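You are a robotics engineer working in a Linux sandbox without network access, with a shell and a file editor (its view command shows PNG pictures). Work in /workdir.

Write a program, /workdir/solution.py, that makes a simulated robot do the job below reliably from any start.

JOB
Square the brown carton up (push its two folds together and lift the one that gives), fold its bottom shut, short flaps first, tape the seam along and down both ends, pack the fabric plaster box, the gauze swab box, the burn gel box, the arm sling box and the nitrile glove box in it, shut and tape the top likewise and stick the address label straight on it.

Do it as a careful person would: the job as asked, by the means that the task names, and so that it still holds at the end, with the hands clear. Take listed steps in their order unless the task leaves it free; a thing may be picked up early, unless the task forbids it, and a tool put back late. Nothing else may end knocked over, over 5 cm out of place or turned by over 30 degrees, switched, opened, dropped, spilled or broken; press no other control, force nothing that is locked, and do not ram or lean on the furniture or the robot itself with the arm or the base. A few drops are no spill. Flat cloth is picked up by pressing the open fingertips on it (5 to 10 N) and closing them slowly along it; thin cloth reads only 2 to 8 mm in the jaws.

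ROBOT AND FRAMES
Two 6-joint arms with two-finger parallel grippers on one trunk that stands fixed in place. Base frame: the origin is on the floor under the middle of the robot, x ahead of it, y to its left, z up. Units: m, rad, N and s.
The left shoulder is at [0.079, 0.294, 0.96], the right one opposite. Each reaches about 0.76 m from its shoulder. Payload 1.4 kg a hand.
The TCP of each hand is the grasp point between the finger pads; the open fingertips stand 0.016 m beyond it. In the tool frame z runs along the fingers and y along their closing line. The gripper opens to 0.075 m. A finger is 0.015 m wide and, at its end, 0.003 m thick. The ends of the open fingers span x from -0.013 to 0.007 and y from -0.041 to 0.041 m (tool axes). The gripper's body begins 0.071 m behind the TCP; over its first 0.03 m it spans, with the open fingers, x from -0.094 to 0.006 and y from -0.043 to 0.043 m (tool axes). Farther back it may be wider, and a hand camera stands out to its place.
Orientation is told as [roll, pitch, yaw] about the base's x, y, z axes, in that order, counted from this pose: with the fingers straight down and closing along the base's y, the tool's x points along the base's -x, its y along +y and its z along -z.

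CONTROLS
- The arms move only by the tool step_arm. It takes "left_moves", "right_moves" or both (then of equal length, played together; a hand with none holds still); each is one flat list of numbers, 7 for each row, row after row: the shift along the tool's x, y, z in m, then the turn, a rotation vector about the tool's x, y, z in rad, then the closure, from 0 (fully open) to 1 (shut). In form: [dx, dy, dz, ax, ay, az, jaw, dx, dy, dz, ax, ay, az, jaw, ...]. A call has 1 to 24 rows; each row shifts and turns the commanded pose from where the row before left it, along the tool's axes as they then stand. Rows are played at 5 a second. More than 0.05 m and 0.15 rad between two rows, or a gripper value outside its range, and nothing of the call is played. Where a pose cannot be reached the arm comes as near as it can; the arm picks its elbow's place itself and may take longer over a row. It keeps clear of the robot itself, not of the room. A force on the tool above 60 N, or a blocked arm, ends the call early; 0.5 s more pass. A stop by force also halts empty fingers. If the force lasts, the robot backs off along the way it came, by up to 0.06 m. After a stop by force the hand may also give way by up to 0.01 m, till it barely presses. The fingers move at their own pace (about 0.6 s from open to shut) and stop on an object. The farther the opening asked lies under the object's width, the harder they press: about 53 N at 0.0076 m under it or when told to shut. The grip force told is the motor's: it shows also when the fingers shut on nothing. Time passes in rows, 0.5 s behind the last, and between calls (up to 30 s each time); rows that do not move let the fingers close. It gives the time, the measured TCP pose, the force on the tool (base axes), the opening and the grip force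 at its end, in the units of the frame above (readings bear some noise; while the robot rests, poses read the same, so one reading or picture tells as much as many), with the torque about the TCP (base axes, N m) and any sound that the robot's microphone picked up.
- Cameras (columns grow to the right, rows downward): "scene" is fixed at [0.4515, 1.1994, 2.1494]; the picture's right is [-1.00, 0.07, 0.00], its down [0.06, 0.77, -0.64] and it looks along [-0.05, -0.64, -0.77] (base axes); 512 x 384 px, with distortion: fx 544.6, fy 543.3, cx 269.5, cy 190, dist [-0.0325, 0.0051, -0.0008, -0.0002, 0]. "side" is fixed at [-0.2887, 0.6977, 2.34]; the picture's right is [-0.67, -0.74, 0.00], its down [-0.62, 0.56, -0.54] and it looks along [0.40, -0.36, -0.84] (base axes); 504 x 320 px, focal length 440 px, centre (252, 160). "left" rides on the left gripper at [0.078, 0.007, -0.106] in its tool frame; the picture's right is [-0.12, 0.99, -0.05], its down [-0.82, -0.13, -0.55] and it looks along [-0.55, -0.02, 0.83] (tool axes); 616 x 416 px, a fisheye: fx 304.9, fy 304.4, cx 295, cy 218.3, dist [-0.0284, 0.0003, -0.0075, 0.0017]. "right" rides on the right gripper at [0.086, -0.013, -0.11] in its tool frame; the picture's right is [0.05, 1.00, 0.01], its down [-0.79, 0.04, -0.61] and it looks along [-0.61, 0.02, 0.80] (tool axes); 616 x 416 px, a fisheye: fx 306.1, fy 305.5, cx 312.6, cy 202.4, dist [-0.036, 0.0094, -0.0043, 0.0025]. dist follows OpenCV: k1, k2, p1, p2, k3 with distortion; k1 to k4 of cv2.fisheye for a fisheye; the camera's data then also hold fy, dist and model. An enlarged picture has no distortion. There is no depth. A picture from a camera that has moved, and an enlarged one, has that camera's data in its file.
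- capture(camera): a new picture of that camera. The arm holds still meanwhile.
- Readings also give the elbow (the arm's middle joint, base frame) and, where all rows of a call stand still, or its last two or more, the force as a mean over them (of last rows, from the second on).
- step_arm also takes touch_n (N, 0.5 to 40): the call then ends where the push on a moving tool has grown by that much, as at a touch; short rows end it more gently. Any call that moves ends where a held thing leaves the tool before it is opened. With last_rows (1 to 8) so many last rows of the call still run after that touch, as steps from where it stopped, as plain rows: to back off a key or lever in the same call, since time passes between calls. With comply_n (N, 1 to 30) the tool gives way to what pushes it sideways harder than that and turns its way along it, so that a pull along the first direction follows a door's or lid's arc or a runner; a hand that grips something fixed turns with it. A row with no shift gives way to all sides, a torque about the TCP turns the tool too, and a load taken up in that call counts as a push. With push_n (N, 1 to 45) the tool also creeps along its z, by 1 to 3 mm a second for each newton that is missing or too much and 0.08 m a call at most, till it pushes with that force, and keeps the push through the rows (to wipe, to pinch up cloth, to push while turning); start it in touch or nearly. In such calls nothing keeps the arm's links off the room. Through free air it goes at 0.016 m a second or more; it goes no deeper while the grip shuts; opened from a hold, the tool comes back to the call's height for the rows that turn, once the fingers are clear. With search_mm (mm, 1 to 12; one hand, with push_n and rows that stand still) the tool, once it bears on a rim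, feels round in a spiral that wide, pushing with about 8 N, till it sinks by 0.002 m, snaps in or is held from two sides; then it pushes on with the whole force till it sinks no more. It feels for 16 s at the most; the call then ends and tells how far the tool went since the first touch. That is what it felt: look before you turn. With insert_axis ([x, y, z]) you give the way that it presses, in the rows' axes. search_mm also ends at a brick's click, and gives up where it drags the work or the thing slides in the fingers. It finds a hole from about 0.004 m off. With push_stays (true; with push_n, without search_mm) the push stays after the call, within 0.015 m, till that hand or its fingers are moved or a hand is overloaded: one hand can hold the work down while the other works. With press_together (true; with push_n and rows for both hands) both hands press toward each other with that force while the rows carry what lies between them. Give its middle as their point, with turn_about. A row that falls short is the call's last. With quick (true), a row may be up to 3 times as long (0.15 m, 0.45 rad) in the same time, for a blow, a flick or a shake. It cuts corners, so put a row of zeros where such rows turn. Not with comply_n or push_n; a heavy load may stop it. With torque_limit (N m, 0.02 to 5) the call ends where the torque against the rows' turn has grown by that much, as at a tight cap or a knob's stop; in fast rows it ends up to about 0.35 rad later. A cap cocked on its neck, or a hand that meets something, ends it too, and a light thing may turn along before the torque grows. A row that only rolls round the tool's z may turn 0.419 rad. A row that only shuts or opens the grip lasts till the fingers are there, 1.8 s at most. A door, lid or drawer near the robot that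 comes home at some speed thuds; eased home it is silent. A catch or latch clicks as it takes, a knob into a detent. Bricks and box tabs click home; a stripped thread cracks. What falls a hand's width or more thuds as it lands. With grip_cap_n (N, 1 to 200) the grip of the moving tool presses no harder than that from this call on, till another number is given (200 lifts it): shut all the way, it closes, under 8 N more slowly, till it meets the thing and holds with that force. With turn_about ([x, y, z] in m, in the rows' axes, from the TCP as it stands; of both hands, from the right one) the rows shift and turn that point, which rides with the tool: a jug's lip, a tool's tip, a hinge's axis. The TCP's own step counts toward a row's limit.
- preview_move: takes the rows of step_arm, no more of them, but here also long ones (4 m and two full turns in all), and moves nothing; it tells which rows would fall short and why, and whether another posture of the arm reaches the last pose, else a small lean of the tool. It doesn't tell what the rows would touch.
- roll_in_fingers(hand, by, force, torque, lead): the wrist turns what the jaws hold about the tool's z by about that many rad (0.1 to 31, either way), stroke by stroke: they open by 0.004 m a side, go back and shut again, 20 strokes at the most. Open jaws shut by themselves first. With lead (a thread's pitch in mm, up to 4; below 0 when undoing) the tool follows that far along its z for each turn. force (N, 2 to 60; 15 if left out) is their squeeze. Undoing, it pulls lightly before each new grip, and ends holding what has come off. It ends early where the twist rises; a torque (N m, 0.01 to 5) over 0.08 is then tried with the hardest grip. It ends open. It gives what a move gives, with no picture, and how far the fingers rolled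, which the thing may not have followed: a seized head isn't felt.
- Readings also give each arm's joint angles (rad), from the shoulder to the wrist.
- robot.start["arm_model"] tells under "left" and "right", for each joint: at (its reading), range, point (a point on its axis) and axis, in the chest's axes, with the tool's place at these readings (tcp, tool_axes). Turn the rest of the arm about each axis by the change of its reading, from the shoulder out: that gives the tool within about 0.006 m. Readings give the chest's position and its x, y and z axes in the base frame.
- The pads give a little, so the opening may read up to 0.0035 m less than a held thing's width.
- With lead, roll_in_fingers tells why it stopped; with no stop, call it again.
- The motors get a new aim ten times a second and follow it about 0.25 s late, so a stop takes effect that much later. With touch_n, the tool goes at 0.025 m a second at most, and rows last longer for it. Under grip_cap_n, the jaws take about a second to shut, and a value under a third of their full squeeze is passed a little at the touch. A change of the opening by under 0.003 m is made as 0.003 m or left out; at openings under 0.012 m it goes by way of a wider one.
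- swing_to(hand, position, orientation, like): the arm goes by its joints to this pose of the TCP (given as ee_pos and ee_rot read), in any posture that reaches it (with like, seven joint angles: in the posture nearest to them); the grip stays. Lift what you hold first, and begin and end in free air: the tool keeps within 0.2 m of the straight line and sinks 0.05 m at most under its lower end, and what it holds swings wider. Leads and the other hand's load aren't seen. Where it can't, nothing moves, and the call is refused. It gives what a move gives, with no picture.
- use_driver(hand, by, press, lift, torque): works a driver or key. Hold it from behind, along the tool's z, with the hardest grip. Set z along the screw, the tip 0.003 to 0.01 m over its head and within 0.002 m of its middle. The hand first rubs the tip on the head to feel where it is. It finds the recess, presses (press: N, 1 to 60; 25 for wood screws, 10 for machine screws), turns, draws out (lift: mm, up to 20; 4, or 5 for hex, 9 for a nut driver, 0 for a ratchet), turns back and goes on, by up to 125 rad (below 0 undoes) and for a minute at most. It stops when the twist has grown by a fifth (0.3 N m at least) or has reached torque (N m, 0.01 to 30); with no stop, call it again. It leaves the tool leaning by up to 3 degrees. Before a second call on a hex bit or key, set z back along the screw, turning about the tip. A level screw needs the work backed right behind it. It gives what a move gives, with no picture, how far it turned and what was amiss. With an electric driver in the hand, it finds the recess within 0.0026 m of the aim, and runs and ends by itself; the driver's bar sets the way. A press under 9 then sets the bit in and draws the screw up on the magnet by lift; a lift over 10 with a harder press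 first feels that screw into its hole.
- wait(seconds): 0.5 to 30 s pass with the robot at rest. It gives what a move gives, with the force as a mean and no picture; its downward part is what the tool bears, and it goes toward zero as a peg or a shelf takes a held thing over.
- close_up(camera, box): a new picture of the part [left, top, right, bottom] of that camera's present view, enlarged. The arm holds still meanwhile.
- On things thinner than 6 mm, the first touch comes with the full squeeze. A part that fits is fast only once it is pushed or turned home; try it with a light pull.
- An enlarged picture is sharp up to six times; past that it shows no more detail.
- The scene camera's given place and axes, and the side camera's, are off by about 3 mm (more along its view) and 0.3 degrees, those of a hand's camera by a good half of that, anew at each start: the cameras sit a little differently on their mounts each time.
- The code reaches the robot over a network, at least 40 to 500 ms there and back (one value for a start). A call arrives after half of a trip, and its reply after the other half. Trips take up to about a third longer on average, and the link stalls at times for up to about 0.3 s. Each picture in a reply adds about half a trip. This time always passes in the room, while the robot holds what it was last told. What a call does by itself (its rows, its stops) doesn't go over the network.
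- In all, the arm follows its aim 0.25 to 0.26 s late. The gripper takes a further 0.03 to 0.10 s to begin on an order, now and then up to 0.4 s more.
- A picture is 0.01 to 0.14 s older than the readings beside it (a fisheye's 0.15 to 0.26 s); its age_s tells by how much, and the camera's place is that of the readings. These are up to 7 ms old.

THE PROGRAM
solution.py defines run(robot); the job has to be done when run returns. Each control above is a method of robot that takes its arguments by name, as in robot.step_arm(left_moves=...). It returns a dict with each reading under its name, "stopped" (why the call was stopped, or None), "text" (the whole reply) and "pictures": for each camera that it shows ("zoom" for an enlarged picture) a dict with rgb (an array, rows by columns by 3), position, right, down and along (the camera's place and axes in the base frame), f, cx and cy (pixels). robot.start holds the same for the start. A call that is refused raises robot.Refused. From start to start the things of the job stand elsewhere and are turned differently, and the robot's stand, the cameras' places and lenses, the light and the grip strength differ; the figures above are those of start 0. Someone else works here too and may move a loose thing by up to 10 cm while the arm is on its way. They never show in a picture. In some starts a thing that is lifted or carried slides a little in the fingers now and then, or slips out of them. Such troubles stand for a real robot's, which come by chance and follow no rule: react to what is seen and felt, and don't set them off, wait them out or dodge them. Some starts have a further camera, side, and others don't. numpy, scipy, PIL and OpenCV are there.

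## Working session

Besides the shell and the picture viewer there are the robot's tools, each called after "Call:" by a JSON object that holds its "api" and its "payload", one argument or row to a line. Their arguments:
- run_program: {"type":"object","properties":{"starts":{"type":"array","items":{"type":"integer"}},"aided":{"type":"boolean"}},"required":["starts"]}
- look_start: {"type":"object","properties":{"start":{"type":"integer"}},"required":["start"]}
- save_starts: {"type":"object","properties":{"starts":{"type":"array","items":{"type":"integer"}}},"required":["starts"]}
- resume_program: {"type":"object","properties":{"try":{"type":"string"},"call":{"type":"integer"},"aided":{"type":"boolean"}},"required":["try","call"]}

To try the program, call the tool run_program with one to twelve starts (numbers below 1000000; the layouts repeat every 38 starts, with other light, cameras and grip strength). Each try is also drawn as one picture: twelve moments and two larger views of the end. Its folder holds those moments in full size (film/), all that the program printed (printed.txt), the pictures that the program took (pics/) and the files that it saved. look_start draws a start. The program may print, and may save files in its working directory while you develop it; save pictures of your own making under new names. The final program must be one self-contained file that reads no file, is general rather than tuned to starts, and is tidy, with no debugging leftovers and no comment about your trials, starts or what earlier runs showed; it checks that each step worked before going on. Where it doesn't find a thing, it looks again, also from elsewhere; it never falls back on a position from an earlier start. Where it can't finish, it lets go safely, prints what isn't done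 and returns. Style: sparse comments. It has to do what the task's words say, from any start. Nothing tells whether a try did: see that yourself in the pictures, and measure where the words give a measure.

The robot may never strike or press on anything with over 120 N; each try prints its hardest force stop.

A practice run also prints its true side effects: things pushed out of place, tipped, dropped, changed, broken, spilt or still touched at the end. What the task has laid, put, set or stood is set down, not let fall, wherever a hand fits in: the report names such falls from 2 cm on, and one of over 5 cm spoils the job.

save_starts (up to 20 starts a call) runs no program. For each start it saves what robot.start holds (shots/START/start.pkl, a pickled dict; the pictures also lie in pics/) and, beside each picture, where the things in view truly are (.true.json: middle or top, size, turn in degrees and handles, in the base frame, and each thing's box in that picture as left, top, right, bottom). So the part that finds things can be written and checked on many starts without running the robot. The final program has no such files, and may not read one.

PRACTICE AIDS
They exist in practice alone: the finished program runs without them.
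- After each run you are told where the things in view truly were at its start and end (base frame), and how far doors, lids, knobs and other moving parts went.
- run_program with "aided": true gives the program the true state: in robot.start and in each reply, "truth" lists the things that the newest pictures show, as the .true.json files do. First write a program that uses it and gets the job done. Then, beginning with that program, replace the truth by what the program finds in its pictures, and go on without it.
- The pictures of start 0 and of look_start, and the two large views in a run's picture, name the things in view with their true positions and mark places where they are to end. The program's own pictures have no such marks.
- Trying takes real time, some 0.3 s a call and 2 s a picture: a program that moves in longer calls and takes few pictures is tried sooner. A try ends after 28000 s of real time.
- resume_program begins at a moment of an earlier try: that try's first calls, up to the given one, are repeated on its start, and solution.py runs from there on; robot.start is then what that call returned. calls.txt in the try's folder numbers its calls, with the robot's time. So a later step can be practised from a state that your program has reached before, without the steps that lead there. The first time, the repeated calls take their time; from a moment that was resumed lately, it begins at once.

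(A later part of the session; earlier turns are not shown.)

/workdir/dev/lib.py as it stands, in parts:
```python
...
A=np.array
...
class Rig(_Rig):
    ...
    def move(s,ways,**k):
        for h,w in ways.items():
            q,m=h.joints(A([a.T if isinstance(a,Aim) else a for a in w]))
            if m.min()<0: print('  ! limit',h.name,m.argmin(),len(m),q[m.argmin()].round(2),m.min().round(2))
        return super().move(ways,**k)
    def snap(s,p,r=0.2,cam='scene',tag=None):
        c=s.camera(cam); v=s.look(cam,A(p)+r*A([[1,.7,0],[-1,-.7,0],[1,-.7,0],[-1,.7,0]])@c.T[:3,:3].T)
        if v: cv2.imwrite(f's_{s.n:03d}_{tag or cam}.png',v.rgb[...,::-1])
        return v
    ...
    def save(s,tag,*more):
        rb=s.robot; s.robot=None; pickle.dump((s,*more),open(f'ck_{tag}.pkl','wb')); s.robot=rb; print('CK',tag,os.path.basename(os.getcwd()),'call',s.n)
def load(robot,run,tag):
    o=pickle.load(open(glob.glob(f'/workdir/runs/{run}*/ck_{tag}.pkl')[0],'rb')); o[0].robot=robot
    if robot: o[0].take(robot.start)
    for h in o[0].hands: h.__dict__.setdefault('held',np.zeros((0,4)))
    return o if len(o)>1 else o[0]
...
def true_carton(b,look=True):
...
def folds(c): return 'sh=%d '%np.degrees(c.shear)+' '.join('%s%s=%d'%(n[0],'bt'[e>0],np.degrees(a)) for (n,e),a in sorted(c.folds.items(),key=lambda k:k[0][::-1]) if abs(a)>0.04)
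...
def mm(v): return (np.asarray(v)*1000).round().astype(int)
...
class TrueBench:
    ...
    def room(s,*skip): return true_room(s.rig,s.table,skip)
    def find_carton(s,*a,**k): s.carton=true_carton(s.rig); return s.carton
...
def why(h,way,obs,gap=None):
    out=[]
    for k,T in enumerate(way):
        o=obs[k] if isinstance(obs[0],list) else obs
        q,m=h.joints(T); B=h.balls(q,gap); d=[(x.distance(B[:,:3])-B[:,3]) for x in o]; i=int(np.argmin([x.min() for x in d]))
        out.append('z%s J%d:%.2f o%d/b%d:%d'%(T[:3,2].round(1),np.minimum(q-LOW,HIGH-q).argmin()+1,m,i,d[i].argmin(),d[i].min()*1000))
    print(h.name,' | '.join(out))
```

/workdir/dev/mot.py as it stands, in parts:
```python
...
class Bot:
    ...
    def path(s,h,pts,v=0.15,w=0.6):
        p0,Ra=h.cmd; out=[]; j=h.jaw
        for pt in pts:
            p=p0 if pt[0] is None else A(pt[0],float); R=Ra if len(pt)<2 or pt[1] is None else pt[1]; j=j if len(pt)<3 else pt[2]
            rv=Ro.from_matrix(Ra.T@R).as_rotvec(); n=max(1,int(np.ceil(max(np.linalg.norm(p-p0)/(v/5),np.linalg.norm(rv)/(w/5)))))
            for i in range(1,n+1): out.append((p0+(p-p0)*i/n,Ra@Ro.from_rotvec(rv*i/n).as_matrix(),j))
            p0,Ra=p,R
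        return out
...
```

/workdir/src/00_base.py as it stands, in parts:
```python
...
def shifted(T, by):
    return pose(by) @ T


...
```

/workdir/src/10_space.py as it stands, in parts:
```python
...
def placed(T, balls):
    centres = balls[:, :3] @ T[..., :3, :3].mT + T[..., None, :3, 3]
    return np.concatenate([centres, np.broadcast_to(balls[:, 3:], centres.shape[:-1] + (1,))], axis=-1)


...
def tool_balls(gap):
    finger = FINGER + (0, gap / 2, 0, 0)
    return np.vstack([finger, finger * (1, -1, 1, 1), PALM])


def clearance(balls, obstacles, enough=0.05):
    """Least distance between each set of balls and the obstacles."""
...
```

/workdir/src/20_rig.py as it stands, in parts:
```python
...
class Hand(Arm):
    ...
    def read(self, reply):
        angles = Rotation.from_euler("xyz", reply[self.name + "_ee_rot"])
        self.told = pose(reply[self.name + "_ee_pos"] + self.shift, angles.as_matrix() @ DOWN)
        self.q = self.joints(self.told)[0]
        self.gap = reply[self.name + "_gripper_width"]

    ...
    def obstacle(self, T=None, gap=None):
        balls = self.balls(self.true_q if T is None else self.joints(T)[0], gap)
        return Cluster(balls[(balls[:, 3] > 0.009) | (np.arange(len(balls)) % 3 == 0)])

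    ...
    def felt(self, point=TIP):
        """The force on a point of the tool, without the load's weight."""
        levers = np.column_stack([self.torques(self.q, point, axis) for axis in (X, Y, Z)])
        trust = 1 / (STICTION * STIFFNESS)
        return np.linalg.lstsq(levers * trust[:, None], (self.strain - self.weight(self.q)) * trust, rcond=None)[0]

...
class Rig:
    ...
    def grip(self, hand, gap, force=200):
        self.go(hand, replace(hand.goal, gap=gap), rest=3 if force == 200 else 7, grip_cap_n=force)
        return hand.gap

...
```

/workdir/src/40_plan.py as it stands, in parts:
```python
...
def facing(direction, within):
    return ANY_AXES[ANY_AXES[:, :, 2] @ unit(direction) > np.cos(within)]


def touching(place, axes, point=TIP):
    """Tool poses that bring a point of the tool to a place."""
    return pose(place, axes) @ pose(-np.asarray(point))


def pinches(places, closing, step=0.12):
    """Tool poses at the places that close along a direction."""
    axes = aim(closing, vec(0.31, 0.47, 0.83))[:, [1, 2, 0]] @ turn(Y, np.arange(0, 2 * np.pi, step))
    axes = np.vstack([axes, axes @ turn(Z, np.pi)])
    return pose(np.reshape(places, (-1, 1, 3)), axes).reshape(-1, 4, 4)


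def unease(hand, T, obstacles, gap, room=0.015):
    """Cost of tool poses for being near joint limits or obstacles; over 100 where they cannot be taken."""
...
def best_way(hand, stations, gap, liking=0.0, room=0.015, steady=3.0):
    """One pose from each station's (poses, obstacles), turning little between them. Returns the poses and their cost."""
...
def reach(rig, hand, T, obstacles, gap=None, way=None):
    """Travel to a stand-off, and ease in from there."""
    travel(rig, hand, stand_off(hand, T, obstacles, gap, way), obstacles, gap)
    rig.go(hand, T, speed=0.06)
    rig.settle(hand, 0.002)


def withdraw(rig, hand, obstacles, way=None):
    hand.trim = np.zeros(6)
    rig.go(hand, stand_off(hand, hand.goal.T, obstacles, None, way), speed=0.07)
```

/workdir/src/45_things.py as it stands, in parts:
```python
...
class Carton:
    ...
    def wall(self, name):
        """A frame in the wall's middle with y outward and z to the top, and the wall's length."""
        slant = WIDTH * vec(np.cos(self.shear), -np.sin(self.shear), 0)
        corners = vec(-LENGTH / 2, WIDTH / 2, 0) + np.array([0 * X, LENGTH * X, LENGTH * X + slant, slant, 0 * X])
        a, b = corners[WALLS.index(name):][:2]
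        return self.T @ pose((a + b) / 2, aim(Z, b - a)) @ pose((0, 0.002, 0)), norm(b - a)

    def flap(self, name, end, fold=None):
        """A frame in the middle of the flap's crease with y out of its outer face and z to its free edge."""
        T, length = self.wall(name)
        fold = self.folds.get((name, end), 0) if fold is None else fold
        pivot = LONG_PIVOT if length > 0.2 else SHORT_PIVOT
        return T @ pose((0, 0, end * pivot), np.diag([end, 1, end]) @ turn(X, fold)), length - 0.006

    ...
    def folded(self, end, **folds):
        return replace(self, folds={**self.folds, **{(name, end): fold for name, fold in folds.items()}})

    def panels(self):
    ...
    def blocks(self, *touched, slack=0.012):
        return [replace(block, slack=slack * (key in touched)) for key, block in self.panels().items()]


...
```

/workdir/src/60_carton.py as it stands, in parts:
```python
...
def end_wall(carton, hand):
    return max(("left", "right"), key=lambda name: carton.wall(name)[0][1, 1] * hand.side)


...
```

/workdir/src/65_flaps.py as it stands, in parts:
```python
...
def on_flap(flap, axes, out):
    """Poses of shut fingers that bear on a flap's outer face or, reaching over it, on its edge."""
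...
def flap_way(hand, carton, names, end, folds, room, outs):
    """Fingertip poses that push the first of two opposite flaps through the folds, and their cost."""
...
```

```bash
cd /workdir
cat > solution.py <<'E'
import sys; sys.path.insert(0,'/workdir/dev')
from lib import *
def run(robot):
    b,w=load(robot,'046_start30','sf'); c=w.carton; room=w.room(); L,R=b.hands
    def st(tag): k=true_carton(b); print(tag,folds(k),mm(k.T[:3,3]),k.T[:3,0].round(2),k.T[2,1].round(2),b.left.felt().round(1),b.right.felt().round(1),R.gap,b.last['right_finger_force'])
    far,near='front','back'
    out=c.wall(far)[0][:3,1]; top=c.T[:3,3]+SHORT_PIVOT*Z
    cand=A([touching(top-off*out-0.012*Z,aim(-Z+np.tan(t)*out,-out)) for off in np.arange(0,.055,.005) for t in np.arange(0,.6,.05)])
    obs=room+TRUNK+[c.panels()[near],c.panels()[near,BOTTOM]]+[c.folded(BOTTOM,**{far:f}).panels()[far,BOTTOM] for f in np.arange(0,1.6,.15)]
    cost=unease(R,cand,obs,0.07); H=cand[cost.argmin()]; print(cost.min(),cost.argmin()//12,H[:3,2]); why(R,[H],obs,.07)
    angs=np.arange(-15,91,15); stations=[]
    for fold in rad(angs):
        k=c.folded(BOTTOM,**{far:fold},left=1.57,right=1.57); flap=shifted(k.flap(far,BOTTOM)[0],0.06*c.wall(end_wall(c,L))[0][:3,1])
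        stations.append((on_flap(flap,facing(-flap[:3,1],1.1+max(1.2-fold,0)),0.062),room+TRUNK+k.blocks((far,BOTTOM),slack=.006)+[R.obstacle(H,.07)]))
    W,cost=best_way(L,stations,0,room=.01); print(cost); why(L,W,[s[1] for s in stations],0)
    if robot is None: return
    reach(b,L,W[0],room+c.blocks(),0)
    reach(b,R,shifted(H,0.016*Z),room+c.blocks(),0.03); st('in')
    b.grip(R,.075,10); st('open')
    b.go(R,Aim(H,None,-1.5*Z),speed=.02); st('down'); b.snap(top,.25)
    F=2
    for k in range(1,len(angs)):
        n=c.flap(far,BOTTOM,rad(angs[k]))[0][:3,1]
        b.go(L,Aim(W[k],None,(-F*n-1.5*Z)*(angs[k]>0)),speed=.05); F=np.clip(L.felt()@n,1.5,8); st(' %d'%angs[k])
    b.go(L,Aim(W[-1],None,-8*Z),speed=.05); st('press'); b.snap(top,.25)
    b.grip(R,0.03); withdraw(b,R,room+c.blocks()); st('out')
    w.find_carton(); b.save('f1',w)
E
python3 -c "import solution; solution.run(None)"
```

```text
1.4905053868211555 6 [ 0.321  0.12  -0.939]
right z[ 0.3  0.1 -0.9] J4:0.73 o23/b28:6
3.3297023855502177
left z[ 0.3 -0.7 -0.6] J5:0.90 o17/b51:8 | z[ 0.3 -0.7 -0.6] J5:0.95 o17/b51:8 | z[ 0.3 -0.7 -0.6] J5:0.97 o17/b39:8 | z[ 0.3 -0.7 -0.6] J5:0.99 o17/b39:8 | z[ 0.3 -0.7 -0.6] J5:1.01 o17/b39:7 | z[ 0.3 -0.7 -0.6] J5:1.02 o17/b3:7 | z[ 0.3 -0.7 -0.6] J5:1.03 o17/b3:6 | z[ 0.3 -0.7 -0.6] J5:1.03 o20/b3:3
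```

Call:
{"api": "resume_program", "payload": {
  "try": "046_start30",
  "call": 230,
  "aided": true
}}

```text
start 30: the program ran to its end; ended at 309 s after 46 calls; force stops 0; side effects: rc carton front bottom is still touched; picture: runs/049_start30/film.png
truly, at the start (base frame, m): brown carton middle [0.361, -0.005, 0.746], turned -88.0 degrees; fabric plaster box middle [0.604, -0.515, 0.756], turned -148.0 degrees; brown carton inside top [0.317, -0.007, 0.823], turned -88.0 degrees; gauze swab box middle [0.336, 0.217, 0.762], turned -99.0 degrees; burn gel box middle [0.359, 0.325, 0.758], turned -162.0 degrees; arm sling box middle [0.453, 0.254, 0.758], turned -43.0 degrees; nitrile glove box middle [0.254, -0.473, 0.759], turned 69.0 degrees; address label middle [0.66, 0.171, 0.819], turned -98.0 degrees; red tape gun middle [0.393, -0.344, 0.773], turned -47.0 degrees; brown carton right bottom flap middle [0.282, -0.192, 0.748], turned to -0.0 degrees (shut 90.0, open 0.0); brown carton right wall middle [0.367, -0.19, 0.748], turned to 2.0 degrees (shut 90.0, open 0.0); brown carton back bottom flap middle [0.277, -0.157, 0.754], turned to 0.0 degrees (shut 90.0, open 0.0); brown carton back wall middle [0.366, -0.155, 0.754], turned to 178.0 degrees (shut 90.0, open 0.0); brown carton back top flap middle [0.455, -0.152, 0.754], turned to 0.0 degrees (shut 90.0, open 0.0)
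truly, at the end (base frame, m): brown carton middle [0.447, -0.034, 0.87], turned 119.0 degrees; fabric plaster box middle [0.604, -0.515, 0.756], turned -148.0 degrees; brown carton inside top [0.38, -0.071, 0.915], turned 119.0 degrees; gauze swab box middle [0.334, 0.222, 0.762], turned -98.0 degrees; burn gel box middle [0.359, 0.325, 0.758], turned -162.0 degrees; arm sling box middle [0.453, 0.254, 0.758], turned -43.0 degrees; nitrile glove box middle [0.254, -0.473, 0.759], turned 69.0 degrees; address label middle [0.66, 0.171, 0.819], turned -98.0 degrees; brown carton front bottom flap middle [0.44, -0.037, 0.959], turned to 10.7 degrees (shut 90.0, open 0.0); brown carton back bottom flap middle [0.312, -0.109, 0.959], turned to -1.4 degrees (shut 90.0, open 0.0); brown carton right bottom flap middle [0.343, -0.006, 0.926], turned to 76.6 degrees (shut 90.0, open 0.0); brown carton right wall middle [0.325, 0.026, 0.87], turned to 90.2 degrees (shut 90.0, open 0.0); brown carton left bottom flap middle [0.416, -0.137, 0.928], turned to 73.9 degrees (shut 90.0, open 0.0); brown carton front top flap middle [0.45, -0.032, 0.782], turned to -5.7 degrees (shut 90.0, open 0.0); brown carton back wall middle [0.313, -0.109, 0.87], turned to 89.8 degrees (shut 90.0, open 0.0); brown carton right top flap middle [0.326, 0.026, 0.785], turned to -0.0 degrees (shut 90.0, open 0.0)
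truly, parts that move: brown carton right bottom flap turns from 90 (shut) to 0 (open) degrees: -0 at the start, -0 to 76.6 on the way, 76.6 at the end; brown carton right wall turns from 90 (shut) to 0 (open) degrees: 2 at the start, 2 to 90.2 on the way, 90.2 at the end; brown carton back bottom flap turns from 90 (shut) to 0 (open) degrees: 0 at the start, -1.5 to 0 on the way, -1.4 at the end; brown carton back wall turns from 90 (shut) to 0 (open) degrees: 178 at the start, 89.8 to 178 on the way, 89.8 at the end; brown carton back top flap turns from 90 (shut) to 0 (open) degrees: 0 at the start, -4.5 to 5.6 on the way, 2.5 at the end; brown carton left bottom flap turns from 90 (shut) to 0 (open) degrees: 78.2 at the start, 67.1 to 78.2 on the way, 73.9 at the end; brown carton front bottom flap turns from 90 (shut) to 0 (open) degrees: -1.5 at the start, -1.5 to 10.7 on the way, 10.7 at the end; brown carton left wall turns from 90 (shut) to 0 (open) degrees: 87.4 at the start, 87.3 to 90.2 on the way, 90.2 at the end
1.4905053868211555 6 [ 0.321  0.12  -0.939]
right z[ 0.3  0.1 -0.9] J4:0.73 o23/b28:6
3.3297023855502177
left z[ 0.3 -0.7 -0.6] J5:0.90 o17/b51:8 | z[ 0.3 -0.7 -0.6] J5:0.95 o17/b51:8 | z[ 0.3 -0.7 -0.6] J5:0.97 o17/b39:8 | z[ 0.3 -0.7 -0.6] J5:0.99 o17/b39:8 | z[ 0.3 -0.7 -0.6] J5:1.01 o17/b39:7 | z[ 0.3 -0.7 -0.6] J5:1.02 o17/b3:7 | z[ 0.3 -0.7 -0.6] J5:1.03 o17/b3:6 | z[ 0.3 -0.7 -0.6] J5:1.03 o20/b3:3
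in sh=87 lb=78 rb=76 [413 -58 870] [-0.35  0.94 -0.  ] 0.0 [-0.2  0.5 -0.2] [ 0.   0.1 -0.4] 0.0299 0.2
open sh=87 lb=67 rb=64 [417 -60 870] [-0.36  0.93 -0.  ] 0.0 [-0.2  0.5 -0.2] [-0.9 -0.5  4.6] 0.0738 0.1
down sh=87 lb=69 rb=66 bt=-4 [421 -59 870] [-0.36  0.93 -0.  ] 0.0 [-0.2  0.5 -0.2] [-2.6 -1.6 11.1] 0.0714 0.1
 0 sh=87 lb=69 rb=66 bt=-4 [421 -58 870] [-0.36  0.93 -0.  ] 0.0 [ 0.2 -0.2 -0.5] [-2.6 -1.6 11.1] 0.0714 0.1
 15 sh=87 lb=69 rb=66 bt=-4 [420 -57 870] [-0.37  0.93 -0.  ] 0.0 [2.9 2.3 2.9] [-2.6 -1.5 11. ] 0.0717 0.0
 30 sh=88 fb=4 lb=70 rb=66 [414 -57 870] [-0.38  0.93  0.  ] 0.0 [4.  5.7 6.9] [-3.5 -1.9 11.9] 0.0717 0.0
 45 sh=89 fb=7 lb=70 rb=66 bt=4 [408 -58 870] [-0.39  0.92  0.  ] 0.0 [ 5.5  8.5 12.2] [-4.2 -2.2 12.4] 0.0717 0.1
 60 sh=89 fb=7 lb=70 rb=66 bt=5 [408 -58 870] [-0.39  0.92 -0.  ] 0.0 [ 3.5 10.1 15.6] [-4.2 -2.2 12.5] 0.0714 0.1
 75 sh=89 fb=7 lb=70 rb=67 bt=5 [408 -58 870] [-0.39  0.92 -0.  ] 0.0 [ 2.2  9.9 17.3] [-4.2 -2.2 12.4] 0.0714 0.1
 90 sh=89 fb=7 lb=70 rb=67 bt=5 [407 -58 870] [-0.39  0.92 -0.  ] 0.0 [ 1.3  8.3 16.6] [-4.2 -2.2 12.3] 0.0711 0.1
press sh=89 fb=7 lb=70 rb=67 bt=5 [407 -58 870] [-0.39  0.92 -0.  ] 0.0 [ 2.   7.8 15.1] [-4.2 -2.2 12.3] 0.0711 0.0
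out sh=90 fb=10 lb=73 rb=76 bt=2 ft=-5 [380 -71 870] [-0.49  0.87 -0.  ] 0.0 [ 1.5  2.4 10. ] [ 0.2  0.  -0.1] 0.0303 0.0
CK f1 049_start30 call 276
```

```bash
cd /workdir
cat > solution.py <<'E'
import sys; sys.path.insert(0,'/workdir/dev')
from lib import *
def run(robot):
    b,w=load(robot,'046_start30','sf'); c=w.carton; room=w.room(); L,R=b.hands; end=BOTTOM
    def st(tag): k=true_carton(b); print(tag,folds(k),mm(k.T[:3,3]),k.T[:3,0].round(2),k.T[2,1].round(2),b.left.felt().round(1),b.right.felt().round(1),L.gap)
    far,near='front','back'
    out=c.wall(far)[0][:3,1]; top=c.T[:3,3]+SHORT_PIVOT*Z; along=c.wall(end_wall(c,L))[0][:3,1]
    flat=c.folded(end,left=1.8,right=1.8)
    H=touching(top-0.024*out+0.06*along-0.01*Z,aim(along*np.cos(rad(47))-Z*np.sin(rad(47)),Z),(-0.006,0,0.016)); why(R,[H],room+TRUNK+flat.blocks(('left',end),('right',end),slack=.03),0)
    angs=np.arange(0,61,15)
    flaps=c.flap(far,end,rad(angs))[0]
    holds=inv(flaps[0])@pinches(at(flaps[0],(0,0,0.055))+0.09*along,out)
    cost=sum(unease(L,F@holds,room+TRUNK+flat.folded(end,**{far:rad(a)}).blocks((far,end),slack=.008)+[R.obstacle(H,0)],0.03) for F,a in zip(flaps,angs))
    W=flaps@holds[cost.argmin()]; print(cost.min()); why(L,W,room+TRUNK+[R.obstacle(H,0)],0.03)
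    nangs=np.arange(-15,91,15); part=c.folded(end,left=1.57,right=1.57,**{far:rad(60)})
    V,cost=flap_way(R,part,(near,),end,rad(nangs),room+[L.obstacle(W[-1],0)],[.062]*9); print(cost,V[0][:3,2])
    if robot is None: return
    reach(b,L,W[0],room+c.blocks(),0.05); b.grip(L,0,30); st('pinch')
    reach(b,R,shifted(H,0.04*Z),room+c.blocks(),0,way=Z); st('in')
    b.go(R,Aim(H,None,-1.5*Z),speed=.04); st('down'); b.snap(top,.25)
    for k in range(1,4): b.go(L,Aim(W[k],None,-3*Z),speed=.05,spin=.3); st(' %d'%angs[k])
    b.snap(top,.25)
    withdraw(b,R,room+c.folded(end,**{far:.7}).blocks(),way=Z); st('out')
    b.go(L,Aim(W[-1],None,-3*Z),speed=.05,spin=.3); st(' 60')
    reach(b,R,V[0],room+part.blocks(),0)
    F=2
    for k in range(1,len(nangs)):
        n=c.flap(near,end,rad(nangs[k]))[0][:3,1]
        b.go(R,Aim(V[k],None,-F*n*(nangs[k]>0)),speed=.05); F=np.clip(R.felt()@n,1.5,8); st(' %d'%nangs[k])
    b.go(R,Aim(V[-1],None,-8*Z),speed=.05,rest=15); st('press'); b.snap(top,.25)
    b.go(L,L.goal.T); b.grip(L,0.02); withdraw(b,L,room+part.folded(end,**{near:1.57}).blocks()); st('out')
    w.find_carton(); b.save('f1',w)
E
python3 -c "import solution; solution.run(None)"
```

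```text
right z[-0.2  0.6 -0.7] J6:0.38 o23/b72:0
1.6423685061501423
left z[ 0.3 -0.9 -0.2] J5:0.63 o16/b64:80 | z[ 0.4 -0.9 -0.2] J3:0.73 o16/b68:62 | z[ 0.4 -0.9 -0.2] J3:0.60 o16/b36:59 | z[ 0.5 -0.9 -0.1] J3:0.48 o16/b40:50 | z[ 0.5 -0.9 -0.1] J4:0.34 o16/b44:37
5.375165112492116 [ 0.47   0.394 -0.79 ]
```

Call:
{"api": "resume_program", "payload": {
  "try": "046_start30",
  "call": 230,
  "aided": true
}}

```text
start 30: the program ran to its end; ended at 334 s after 66 calls; force stops 0; side effects: rc carton back is still touched; rc carton back bottom is still touched; picture: runs/050_start30/film.png
truly, at the start (base frame, m): brown carton middle [0.361, -0.005, 0.746], turned -88.0 degrees; fabric plaster box middle [0.604, -0.515, 0.756], turned -148.0 degrees; brown carton inside top [0.317, -0.007, 0.823], turned -88.0 degrees; gauze swab box middle [0.336, 0.217, 0.762], turned -99.0 degrees; burn gel box middle [0.359, 0.325, 0.758], turned -162.0 degrees; arm sling box middle [0.453, 0.254, 0.758], turned -43.0 degrees; nitrile glove box middle [0.254, -0.473, 0.759], turned 69.0 degrees; address label middle [0.66, 0.171, 0.819], turned -98.0 degrees; red tape gun middle [0.393, -0.344, 0.773], turned -47.0 degrees; brown carton right bottom flap middle [0.282, -0.192, 0.748], turned to -0.0 degrees (shut 90.0, open 0.0); brown carton right wall middle [0.367, -0.19, 0.748], turned to 2.0 degrees (shut 90.0, open 0.0); brown carton back bottom flap middle [0.277, -0.157, 0.754], turned to 0.0 degrees (shut 90.0, open 0.0); brown carton back wall middle [0.366, -0.155, 0.754], turned to 178.0 degrees (shut 90.0, open 0.0); brown carton back top flap middle [0.455, -0.152, 0.754], turned to 0.0 degrees (shut 90.0, open 0.0)
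truly, at the end (base frame, m): brown carton middle [0.521, 0.014, 0.87], turned 119.0 degrees; fabric plaster box middle [0.604, -0.515, 0.756], turned -148.0 degrees; brown carton inside top [0.454, -0.023, 0.915], turned 119.0 degrees; gauze swab box middle [0.334, 0.222, 0.762], turned -98.0 degrees; burn gel box middle [0.359, 0.325, 0.758], turned -162.0 degrees; arm sling box middle [0.453, 0.254, 0.758], turned -43.0 degrees; nitrile glove box middle [0.254, -0.473, 0.759], turned 69.0 degrees; address label middle [0.66, 0.171, 0.819], turned -98.0 degrees; brown carton back bottom flap middle [0.394, -0.056, 0.958], turned to 12.9 degrees (shut 90.0, open 0.0); brown carton back wall middle [0.387, -0.06, 0.87], turned to 89.8 degrees (shut 90.0, open 0.0); brown carton right bottom flap middle [0.419, 0.042, 0.92], turned to 85.1 degrees (shut 90.0, open 0.0); brown carton right wall middle [0.4, 0.075, 0.87], turned to 90.2 degrees (shut 90.0, open 0.0); brown carton left bottom flap middle [0.489, -0.088, 0.92], turned to 84.4 degrees (shut 90.0, open 0.0); brown carton back top flap middle [0.385, -0.061, 0.781], turned to -3.7 degrees (shut 90.0, open 0.0); brown carton front bottom flap middle [0.504, 0.005, 0.953], turned to 31.7 degrees (shut 90.0, open 0.0); brown carton left wall middle [0.508, -0.121, 0.87], turned to 90.2 degrees (shut 90.0, open 0.0)
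truly, parts that move: brown carton right bottom flap turns from 90 (shut) to 0 (open) degrees: -0 at the start, -0 to 100.4 on the way, 85.1 at the end; brown carton right wall turns from 90 (shut) to 0 (open) degrees: 2 at the start, 2 to 90.2 on the way, 90.2 at the end; brown carton back bottom flap turns from 90 (shut) to 0 (open) degrees: 0 at the start, -1.5 to 14.2 on the way, 12.9 at the end; brown carton back wall turns from 90 (shut) to 0 (open) degrees: 178 at the start, 89.8 to 178 on the way, 89.8 at the end; brown carton back top flap turns from 90 (shut) to 0 (open) degrees: 0 at the start, -4.4 to 0.5 on the way, -3.7 at the end; brown carton left bottom flap turns from 90 (shut) to 0 (open) degrees: 78.2 at the start, 78.1 to 107.9 on the way, 84.4 at the end; brown carton front bottom flap turns from 90 (shut) to 0 (open) degrees: -1.5 at the start, -1.5 to 60.1 on the way, 31.7 at the end; brown carton left wall turns from 90 (shut) to 0 (open) degrees: 87.4 at the start, 87.4 to 90.2 on the way, 90.2 at the end
right z[-0.2  0.6 -0.7] J6:0.38 o23/b72:0
1.6423685061501423
left z[ 0.3 -0.9 -0.2] J5:0.63 o16/b64:80 | z[ 0.4 -0.9 -0.2] J3:0.73 o16/b68:62 | z[ 0.4 -0.9 -0.2] J3:0.60 o16/b36:59 | z[ 0.5 -0.9 -0.1] J3:0.48 o16/b40:50 | z[ 0.5 -0.9 -0.1] J4:0.34 o16/b44:37
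5.375165112492116 [ 0.47   0.394 -0.79 ]
pinch sh=87 lb=78 rb=76 [423 -55 870] [-0.35  0.94  0.  ] 0.0 [ 0.3 -0.5 -0.3] [ 0.1 -0.2 -0.6] 0.0031
in sh=87 lb=78 rb=76 [423 -55 870] [-0.35  0.94  0.  ] 0.0 [ 0.3 -0.4 -0.3] [ 0.3 -0.  -0.4] 0.0031
down sh=87 lb=107 rb=100 [423 -55 870] [-0.35  0.94  0.  ] 0.0 [ 0.3 -0.4 -0.3] [-0.  -0.8  1.9] 0.0031
 15 sh=87 fb=13 lb=107 rb=99 [422 -54 870] [-0.36  0.93 -0.  ] 0.0 [-0.5  0.9  3.1] [-0.  -0.8  1.9] 0.0031
 30 sh=87 fb=28 lb=107 rb=99 [422 -54 870] [-0.37  0.93 -0.  ] 0.0 [-1.7  2.2  3.5] [ 0.2 -0.5  1.9] 0.0031
 45 sh=87 fb=43 lb=107 rb=99 [421 -54 870] [-0.37  0.93 -0.  ] 0.0 [-1.8  2.2  3.3] [-0.  -0.6  2. ] 0.0031
out sh=87 fb=43 lb=88 rb=84 [421 -54 870] [-0.37  0.93  0.  ] -0.0 [-1.7  2.   3.3] [ 0.1 -0.8  0.3] 0.0031
 60 sh=87 fb=58 lb=88 rb=86 [420 -53 871] [-0.37  0.93 -0.01] -0.0 [-4.2  4.3  4.2] [ 0.  -0.7  0.2] 0.0031
 0 sh=87 fb=58 lb=88 rb=86 [420 -53 871] [-0.37  0.93 -0.01] -0.0 [-4.2  4.3  4.1] [ 0.5  0.5 -1.3] 0.0031
 15 sh=87 bb=5 fb=59 lb=88 rb=86 [425 -50 870] [-0.39  0.92 -0.01] 0.0 [-0.4  1.8  3.3] [-1.   0.  -0.8] 0.0031
 30 sh=87 bb=7 fb=59 lb=88 rb=86 [432 -45 870] [-0.42  0.91 -0.  ] -0.0 [ 3.9 -0.4  2.3] [-2.  -0.3 -0.6] 0.0031
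 45 sh=87 bb=8 fb=59 lb=88 rb=86 [438 -41 870] [-0.45  0.89 -0.  ] -0.0 [ 5.4 -0.5  2. ] [-3.3 -1.5  0.5] 0.0031
 60 sh=87 bb=10 fb=59 lb=88 rb=86 [443 -37 870] [-0.48  0.88 -0.  ] 0.0 [5.5 0.4 2.1] [-4.5 -2.3  2.4] 0.0031
 75 sh=87 bb=13 fb=59 lb=88 rb=86 [446 -35 870] [-0.49  0.87  0.  ] 0.0 [6.  0.6 1.9] [-4.6 -2.6  4.8] 0.0031
 90 sh=88 bb=14 fb=59 lb=88 rb=86 bt=-3 [450 -31 870] [-0.51  0.86  0.  ] 0.0 [5.  2.3 2.3] [-5.2 -3.7 10.6] 0.0031
press sh=88 bb=14 fb=59 lb=88 rb=86 bt=-3 [450 -31 870] [-0.51  0.86  0.  ] 0.0 [5.  2.3 2.3] [-5.  -3.4 12.7] 0.0031
out sh=90 bb=12 fb=31 lb=84 rb=85 bt=-3 [454 -23 870] [-0.48  0.88  0.  ] 0.0 [-0.3  0.3  0.2] [-3.6 -2.1 10.6] 0.0201
CK f1 050_start30 call 296
```

```bash
cd /workdir
cat > solution.py <<'E'
import sys; sys.path.insert(0,'/workdir/dev')
from lib import *
def run(robot):
    b,w=load(robot,'046_start30','sf'); c=w.carton; room=w.room(); L,R=b.hands; end=BOTTOM
    def st(tag): k=true_carton(b); print(tag,folds(k),mm(k.T[:3,3]),k.T[:3,0].round(2),k.T[2,1].round(2),b.left.felt().round(1),b.right.felt().round(1))
    far,near='front','back'
    out=c.wall(far)[0][:3,1]; top=c.T[:3,3]+SHORT_PIVOT*Z; along=c.wall(end_wall(c,L))[0][:3,1]
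    flat=c.folded(end,left=1.8,right=1.8)
    H=touching(top-0.024*out+0.06*along-0.006*Z,aim(along*np.cos(rad(48))-Z*np.sin(rad(48)),Z),(-0.006,0,0.016)); why(R,[H],room+TRUNK+flat.blocks(('left',end),('right',end),slack=.03),0)
    angs=np.arange(0,76,15)
    flaps=c.flap(far,end,rad(angs))[0]
    holds=inv(flaps[0])@pinches(at(flaps[0],(0,0,0.063))+0.098*along,out)
    cost=sum(unease(L,F@holds,room+TRUNK+flat.folded(end,**{far:rad(a)}).blocks((far,end),slack=.012)+[R.obstacle(H,0)]*int(a<50),0.003) for F,a in zip(flaps,angs))
    W=flaps@holds[cost.argmin()]; print(cost.min(),W[0][:3,0]); why(L,W,room+TRUNK+flat.blocks((far,end),slack=.03),0.003)
    nangs=np.arange(0,91,10); part=c.folded(end,left=1.57,right=1.57,**{far:rad(45)})
    RAMP=vec(-0.025,0,-0.004)
    dips=rad(np.interp(nangs,(35,90),(12,55))); V=[touching(at(c.flap(near,end,rad(a))[0],(0,CARD/2,np.interp(a,(60,90),(FLAP,.045)))),aim(out*np.cos(d)-Z*np.sin(d),Z),RAMP) for a,d in zip(nangs,dips)]
    why(R,V,room+TRUNK+[L.obstacle(W[3],0)]+part.blocks((near,end),slack=.03),0)
    if robot is None: return
    reach(b,L,W[0],room+c.blocks(),0.05); b.grip(L,0,30); st('pinch')
    reach(b,R,shifted(H,0.04*Z),room+c.blocks(),0,way=Z)
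    b.go(R,Aim(H,None,-1.5*Z),speed=.04); st('down')
    b.go(L,*[Aim(T,None,-3*Z) for T in W[1:4]],speed=.05,spin=.3)
    withdraw(b,R,room+part.blocks(),way=Z); st('out')
    V=shifted(A(V),true_carton(b).T[:3,3]-c.T[:3,3])
    reach(b,R,shifted(V[0],.012*Z),room+part.blocks(),0,way=Z); b.snap(top,.25)
    for k,a in enumerate(rad(nangs)):
        lean=max(rad(22)-a/3,0); F=min(.33,a)/(FLAP*np.sin(a+lean))
        push=F*(out*np.sin(lean)-Z*np.cos(lean))
        b.move({R:[Aim(V[k],None,push,RAMP)],L:[Aim(W[3],None,-3*Z-push*(.6,.6,0))]},speed=.05); st(' %d'%nangs[k])
    b.go(R,Aim(V[-1],None,-7*Z),speed=.05)
    b.go(L,*[Aim(T,None,-2*Z) for T in W[4:]],speed=.05,spin=.3,rest=25); st('press'); b.snap(top,.25)
    b.go(L,W[4],W[3],speed=.05); b.grip(L,0.02); withdraw(b,L,room+part.folded(end,**{near:1.57}).blocks()); st('out')
    withdraw(b,R,room+part.folded(end,**{near:.9}).blocks(),way=Z-.5*out); st('out')
    w.find_carton(); b.save('f1',w)
E
python3 -c "import solution; solution.run(None)"
```

```text
right z[-0.2  0.6 -0.7] J6:0.38 o23/b72:0
11.860289832078244 [-0.114  0.303 -0.946]
left z[ 0.3 -0.9 -0.3] J5:0.67 o17/b43:27 | z[ 0.4 -0.9 -0.3] J3:0.81 o17/b19:31 | z[ 0.5 -0.8 -0.3] J3:0.64 o17/b19:47 | z[ 0.5 -0.8 -0.2] J3:0.49 o23/b72:29 | z[ 0.6 -0.8 -0.2] J3:0.36 o23/b68:2 | z[ 0.6 -0.8 -0.1] J4:0.11 o23/b32:0
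right z[ 0.9  0.3 -0.2] J6:-0.95 o24/b48:29 | z[ 0.9  0.3 -0.2] J6:-0.96 o24/b20:26 | z[ 0.9  0.3 -0.2] J6:-0.97 o24/b25:21 | z[ 0.9  0.3 -0.2] J6:-0.97 o24/b66:19 | z[ 0.9  0.3 -0.3] J6:-0.95 o23/b68:13 | z[ 0.9  0.3 -0.4] J6:-0.89 o23/b68:11 | z[ 0.8  0.3 -0.5] J6:-0.86 o18/b39:2 | z[ 0.7  0.3 -0.6] J6:-0.82 o23/b68:9 | z[ 0.6  0.2 -0.7] J6:-0.78 o23/b64:6 | z[ 0.5  0.2 -0.8] J6:-0.76 o23/b64:5
```

```bash
cd /workdir && python3 - <<'E'
s=open('solution.py').read()
a=s.index("    RAMP="); e=s.index("    if robot is None")
s=s[:a]+'''    RAMP=vec(-0.008,0,-0.004); stations=[]
    for a in rad(nangs):
        flap=c.flap(near,end,a)[0]; d=max(a-0.6,0)
        T=touching(at(flap,(0,0,np.interp(a,(.7,1.5),(FLAP,.045)))),facing(out*np.cos(d)-Z*np.sin(d),0.36),RAMP)
        k=part.folded(end,**{near:a}); panel=k.panels()[near,end]; T=shifted(T,.05*Z)
        for _ in range(8): T=shifted(T,-clearance(placed(T,tool_balls(0)),[panel])[:,None]*Z)
        stations.append((T,room+TRUNK+[L.obstacle(W[3],0)]+k.blocks((near,end),slack=.01)))
    V,cost=best_way(R,stations,0,room=.01); print(cost); why(R,V,[x[1] for x in stations],0); print(V[0][:3,0])
'''+s[e:]
s=s.replace("angs=np.arange(0,76,15)","angs=A([0,15,30,45,60,72])")
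open('solution.py','w').write(s)
E
python3 -c "import solution; solution.run(None)"
```

```text
right z[-0.2  0.6 -0.7] J6:0.38 o23/b72:0
7.533640906419775 [-0.073  0.194 -0.978]
left z[ 0.3 -0.9 -0.2] J5:0.61 o17/b39:27 | z[ 0.4 -0.9 -0.2] J5:0.72 o17/b19:30 | z[ 0.4 -0.9 -0.2] J3:0.58 o17/b19:46 | z[ 0.5 -0.9 -0.1] J3:0.46 o23/b68:39 | z[ 0.5 -0.9 -0.1] J3:0.35 o23/b68:14 | z[ 0.5 -0.8 -0.1] J4:0.11 o20/b59:11
2.936936861633534
right z[ 0.9  0.2 -0.2] J3:0.51 o24/b11:10 | z[ 0.9  0.2 -0.2] J3:0.54 o24/b11:10 | z[ 0.9  0.2 -0.2] J3:0.56 o24/b15:10 | z[ 0.9  0.2 -0.2] J3:0.58 o24/b15:10 | z[ 0.9  0.2 -0.2] J3:0.59 o24/b15:10 | z[ 0.9  0.2 -0.5] J3:0.78 o24/b7:10 | z[ 0.7  0.2 -0.6] J3:0.98 o24/b3:10 | z[ 0.7  0.2 -0.6] J3:0.93 o24/b3:10 | z[ 0.7  0.2 -0.6] J3:0.88 o24/b3:10 | z[ 0.7  0.2 -0.6] J3:0.85 o24/b3:10
[-0.135 -0.434 -0.891]
```

Call:
{"api": "resume_program", "payload": {
  "try": "046_start30",
  "call": 230,
  "aided": true
}}

```text
start 30: the program ran to its end; ended at 344 s after 69 calls; force stops 0; side effects: none; picture: runs/051_start30/film.png
truly, at the start (base frame, m): brown carton middle [0.361, -0.005, 0.746], turned -88.0 degrees; fabric plaster box middle [0.604, -0.515, 0.756], turned -148.0 degrees; brown carton inside top [0.317, -0.007, 0.823], turned -88.0 degrees; gauze swab box middle [0.336, 0.217, 0.762], turned -99.0 degrees; burn gel box middle [0.359, 0.325, 0.758], turned -162.0 degrees; arm sling box middle [0.453, 0.254, 0.758], turned -43.0 degrees; nitrile glove box middle [0.254, -0.473, 0.759], turned 69.0 degrees; address label middle [0.66, 0.171, 0.819], turned -98.0 degrees; red tape gun middle [0.393, -0.344, 0.773], turned -47.0 degrees; brown carton right bottom flap middle [0.282, -0.192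, 0.748], turned to -0.0 degrees (shut 90.0, open 0.0); brown carton right wall middle [0.367, -0.19, 0.748], turned to 2.0 degrees (shut 90.0, open 0.0); brown carton back bottom flap middle [0.277, -0.157, 0.754], turned to 0.0 degrees (shut 90.0, open 0.0); brown carton back wall middle [0.366, -0.155, 0.754], turned to 178.0 degrees (shut 90.0, open 0.0); brown carton back top flap middle [0.455, -0.152, 0.754], turned to 0.0 degrees (shut 90.0, open 0.0)
truly, at the end (base frame, m): brown carton middle [0.44, -0.059, 0.87], turned 105.0 degrees; fabric plaster box middle [0.604, -0.515, 0.756], turned -148.0 degrees; brown carton inside top [0.366, -0.079, 0.915], turned 105.0 degrees; gauze swab box middle [0.334, 0.222, 0.762], turned -98.0 degrees; burn gel box middle [0.359, 0.325, 0.758], turned -162.0 degrees; arm sling box middle [0.453, 0.254, 0.758], turned -43.0 degrees; nitrile glove box middle [0.254, -0.473, 0.759], turned 69.0 degrees; address label middle [0.66, 0.171, 0.819], turned -98.0 degrees; brown carton back bottom flap middle [0.319, -0.09, 0.946], turned to 48.4 degrees (shut 90.0, open 0.0); brown carton front bottom flap middle [0.424, -0.063, 0.955], turned to 26.3 degrees (shut 90.0, open 0.0); brown carton right bottom flap middle [0.346, -0.007, 0.919], turned to 87.4 degrees (shut 90.0, open 0.0); brown carton left bottom flap middle [0.385, -0.149, 0.919], turned to 86.2 degrees (shut 90.0, open 0.0); brown carton right wall middle [0.337, 0.03, 0.87], turned to 89.2 degrees (shut 90.0, open 0.0); brown carton back wall middle [0.292, -0.097, 0.87], turned to 90.8 degrees (shut 90.0, open 0.0); brown carton left wall middle [0.395, -0.186, 0.87], turned to 89.2 degrees (shut 90.0, open 0.0); brown carton right top flap middle [0.337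, 0.03, 0.785], turned to -0.0 degrees (shut 90.0, open 0.0)
truly, parts that move: brown carton right bottom flap turns from 90 (shut) to 0 (open) degrees: -0 at the start, -0 to 95.8 on the way, 87.4 at the end; brown carton right wall turns from 90 (shut) to 0 (open) degrees: 2 at the start, 2 to 89.4 on the way, 89.2 at the end; brown carton back bottom flap turns from 90 (shut) to 0 (open) degrees: 0 at the start, -2 to 88.1 on the way, 48.4 at the end; brown carton back wall turns from 90 (shut) to 0 (open) degrees: 178 at the start, 90.6 to 178 on the way, 90.8 at the end; brown carton back top flap turns from 90 (shut) to 0 (open) degrees: 0 at the start, 0 to 0.7 on the way, 0.7 at the end; brown carton left bottom flap turns from 90 (shut) to 0 (open) degrees: 78.2 at the start, 78.1 to 102.4 on the way, 86.2 at the end; brown carton front bottom flap turns from 90 (shut) to 0 (open) degrees: -1.5 at the start, -1.5 to 52.8 on the way, 26.3 at the end; brown carton left wall turns from 90 (shut) to 0 (open) degrees: 87.4 at the start, 87.4 to 89.4 on the way, 89.2 at the end
right z[-0.2  0.6 -0.7] J6:0.38 o23/b72:0
7.533640906419775 [-0.073  0.194 -0.978]
left z[ 0.3 -0.9 -0.2] J5:0.61 o17/b39:27 | z[ 0.4 -0.9 -0.2] J5:0.72 o17/b19:30 | z[ 0.4 -0.9 -0.2] J3:0.58 o17/b19:46 | z[ 0.5 -0.9 -0.1] J3:0.46 o23/b68:39 | z[ 0.5 -0.9 -0.1] J3:0.35 o23/b68:14 | z[ 0.5 -0.8 -0.1] J4:0.11 o20/b59:11
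2.936936861633534
right z[ 0.9  0.2 -0.2] J3:0.51 o24/b11:10 | z[ 0.9  0.2 -0.2] J3:0.54 o24/b11:10 | z[ 0.9  0.2 -0.2] J3:0.56 o24/b15:10 | z[ 0.9  0.2 -0.2] J3:0.58 o24/b15:10 | z[ 0.9  0.2 -0.2] J3:0.59 o24/b15:10 | z[ 0.9  0.2 -0.5] J3:0.78 o24/b7:10 | z[ 0.7  0.2 -0.6] J3:0.98 o24/b3:10 | z[ 0.7  0.2 -0.6] J3:0.93 o24/b3:10 | z[ 0.7  0.2 -0.6] J3:0.88 o24/b3:10 | z[ 0.7  0.2 -0.6] J3:0.85 o24/b3:10
[-0.135 -0.434 -0.891]
pinch sh=87 lb=78 rb=76 [424 -55 870] [-0.35  0.94 -0.  ] 0.0 [ 0.2 -0.3 -0.2] [ 0.1 -0.2 -0.6]
down sh=87 lb=102 rb=95 [424 -55 870] [-0.35  0.94 -0.  ] 0.0 [ 0.3 -0.4 -0.5] [ 0.2 -0.7  2.2]
out sh=87 fb=43 lb=88 rb=84 [422 -54 870] [-0.37  0.93  0.  ] -0.0 [-0.9  1.4  3. ] [-0.   0.1 -0.2]
 0 sh=87 fb=43 lb=88 rb=84 [422 -54 870] [-0.37  0.93 -0.  ] -0.0 [-0.7  1.2  3. ] [-1.7 -0.4  0.5]
 10 sh=87 bb=6 fb=44 lb=88 rb=84 [423 -54 870] [-0.37  0.93 -0.  ] 0.0 [0.4 1.3 3.4] [-2.9 -0.4  4.7]
 20 sh=88 bb=16 fb=44 lb=87 rb=85 [424 -53 870] [-0.37  0.93 -0.  ] 0.0 [1.  1.1 3.5] [-4.7 -1.3  8.4]
 30 sh=89 bb=27 fb=44 lb=87 rb=85 [424 -53 870] [-0.37  0.93 -0.  ] -0.0 [1.1 0.6 3.3] [-1.7 -0.7  7.1]
 40 sh=89 bb=37 fb=44 lb=87 rb=86 [424 -53 870] [-0.37  0.93 -0.  ] -0.0 [0.2 1.1 3.5] [-1.3 -0.5  6.4]
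 50 sh=89 bb=39 fb=44 lb=87 rb=86 [424 -53 870] [-0.37  0.93 -0.  ] -0.0 [-0.5  1.4  3.6] [-0.4 -0.4  5.7]
 60 sh=89 bb=42 fb=44 lb=87 rb=87 [424 -53 870] [-0.37  0.93 -0.  ] -0.0 [-0.9  1.6  3.6] [-0.  -0.6  6.3]
 70 sh=89 bb=47 fb=44 lb=87 rb=87 [424 -53 870] [-0.37  0.93 -0.  ] -0.0 [-0.5  1.1  3.6] [-0.2 -0.6  7.6]
 80 sh=89 bb=51 fb=44 lb=87 rb=87 [424 -53 870] [-0.37  0.93 -0.  ] -0.0 [-0.7  1.3  3.7] [ 0.6 -0.5  7.9]
 90 sh=89 bb=55 fb=44 lb=87 rb=87 [422 -54 870] [-0.36  0.93 -0.  ] -0.0 [-1.4  1.8  3.9] [ 2.1 -0.2  7.6]
press sh=88 bb=70 fb=52 lb=88 rb=88 [405 -64 870] [-0.31  0.95 -0.  ] 0.01 [-6.6  4.4  3.4] [ 2.6 -0.   8. ]
out sh=89 bb=88 fb=26 lb=89 rb=89 [381 -75 870] [-0.26  0.97 -0.  ] -0.0 [-1.4  1.4  0.6] [ 1.5 -0.1  4.7]
out sh=89 bb=48 fb=26 lb=86 rb=87 [366 -79 870] [-0.26  0.97 -0.  ] 0.0 [-1.2  1.2  0.6] [-0.2 -0.4  0.7]
CK f1 051_start30 call 299
```

```bash
cd /workdir && python3 - <<'E'
s=open('solution.py').read()
s=s.replace("np.interp(a,(.7,1.5),(FLAP,.045))","FLAP").replace("d=max(a-0.6,0)","d=max(a-0.8,0)").replace("b.grip(L,0,30)","b.grip(L,0)").replace("0.063))+0.098*along","0.06))+0.092*along")
s=s.replace("Aim(V[-1],None,-7*Z)","Aim(V[-1],None,-6*Z,RAMP)")
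open('solution.py','w').write(s)
E
python3 -c "import solution; solution.run(None)"
```

```text
right z[-0.2  0.6 -0.7] J6:0.38 o23/b72:0
7.455102952771855 [-0.073  0.194 -0.978]
left z[ 0.3 -0.9 -0.2] J5:0.62 o17/b39:27 | z[ 0.4 -0.9 -0.2] J3:0.73 o17/b19:29 | z[ 0.4 -0.9 -0.2] J3:0.60 o17/b23:44 | z[ 0.5 -0.9 -0.1] J3:0.47 o23/b72:33 | z[ 0.5 -0.9 -0.1] J4:0.35 o23/b68:10 | z[ 0.5 -0.8 -0.1] J4:0.11 o23/b68:6
1.921542481915088
right z[ 0.9  0.2 -0.2] J3:0.51 o24/b11:10 | z[ 0.9  0.2 -0.2] J3:0.54 o24/b11:10 | z[ 0.9  0.2 -0.2] J3:0.56 o24/b15:10 | z[ 0.9  0.2 -0.2] J3:0.58 o24/b15:10 | z[ 0.9  0.2 -0.2] J3:0.59 o24/b15:10 | z[ 0.9  0.2 -0.2] J3:0.60 o24/b15:10 | z[ 0.9  0.2 -0.5] J3:0.79 o24/b11:10 | z[ 0.9  0.2 -0.5] J3:0.78 o24/b11:10 | z[ 0.9  0.2 -0.5] J3:0.76 o24/b11:10 | z[ 0.9  0.2 -0.5] J3:0.73 o24/b11:10
[-0.135 -0.434 -0.891]
```

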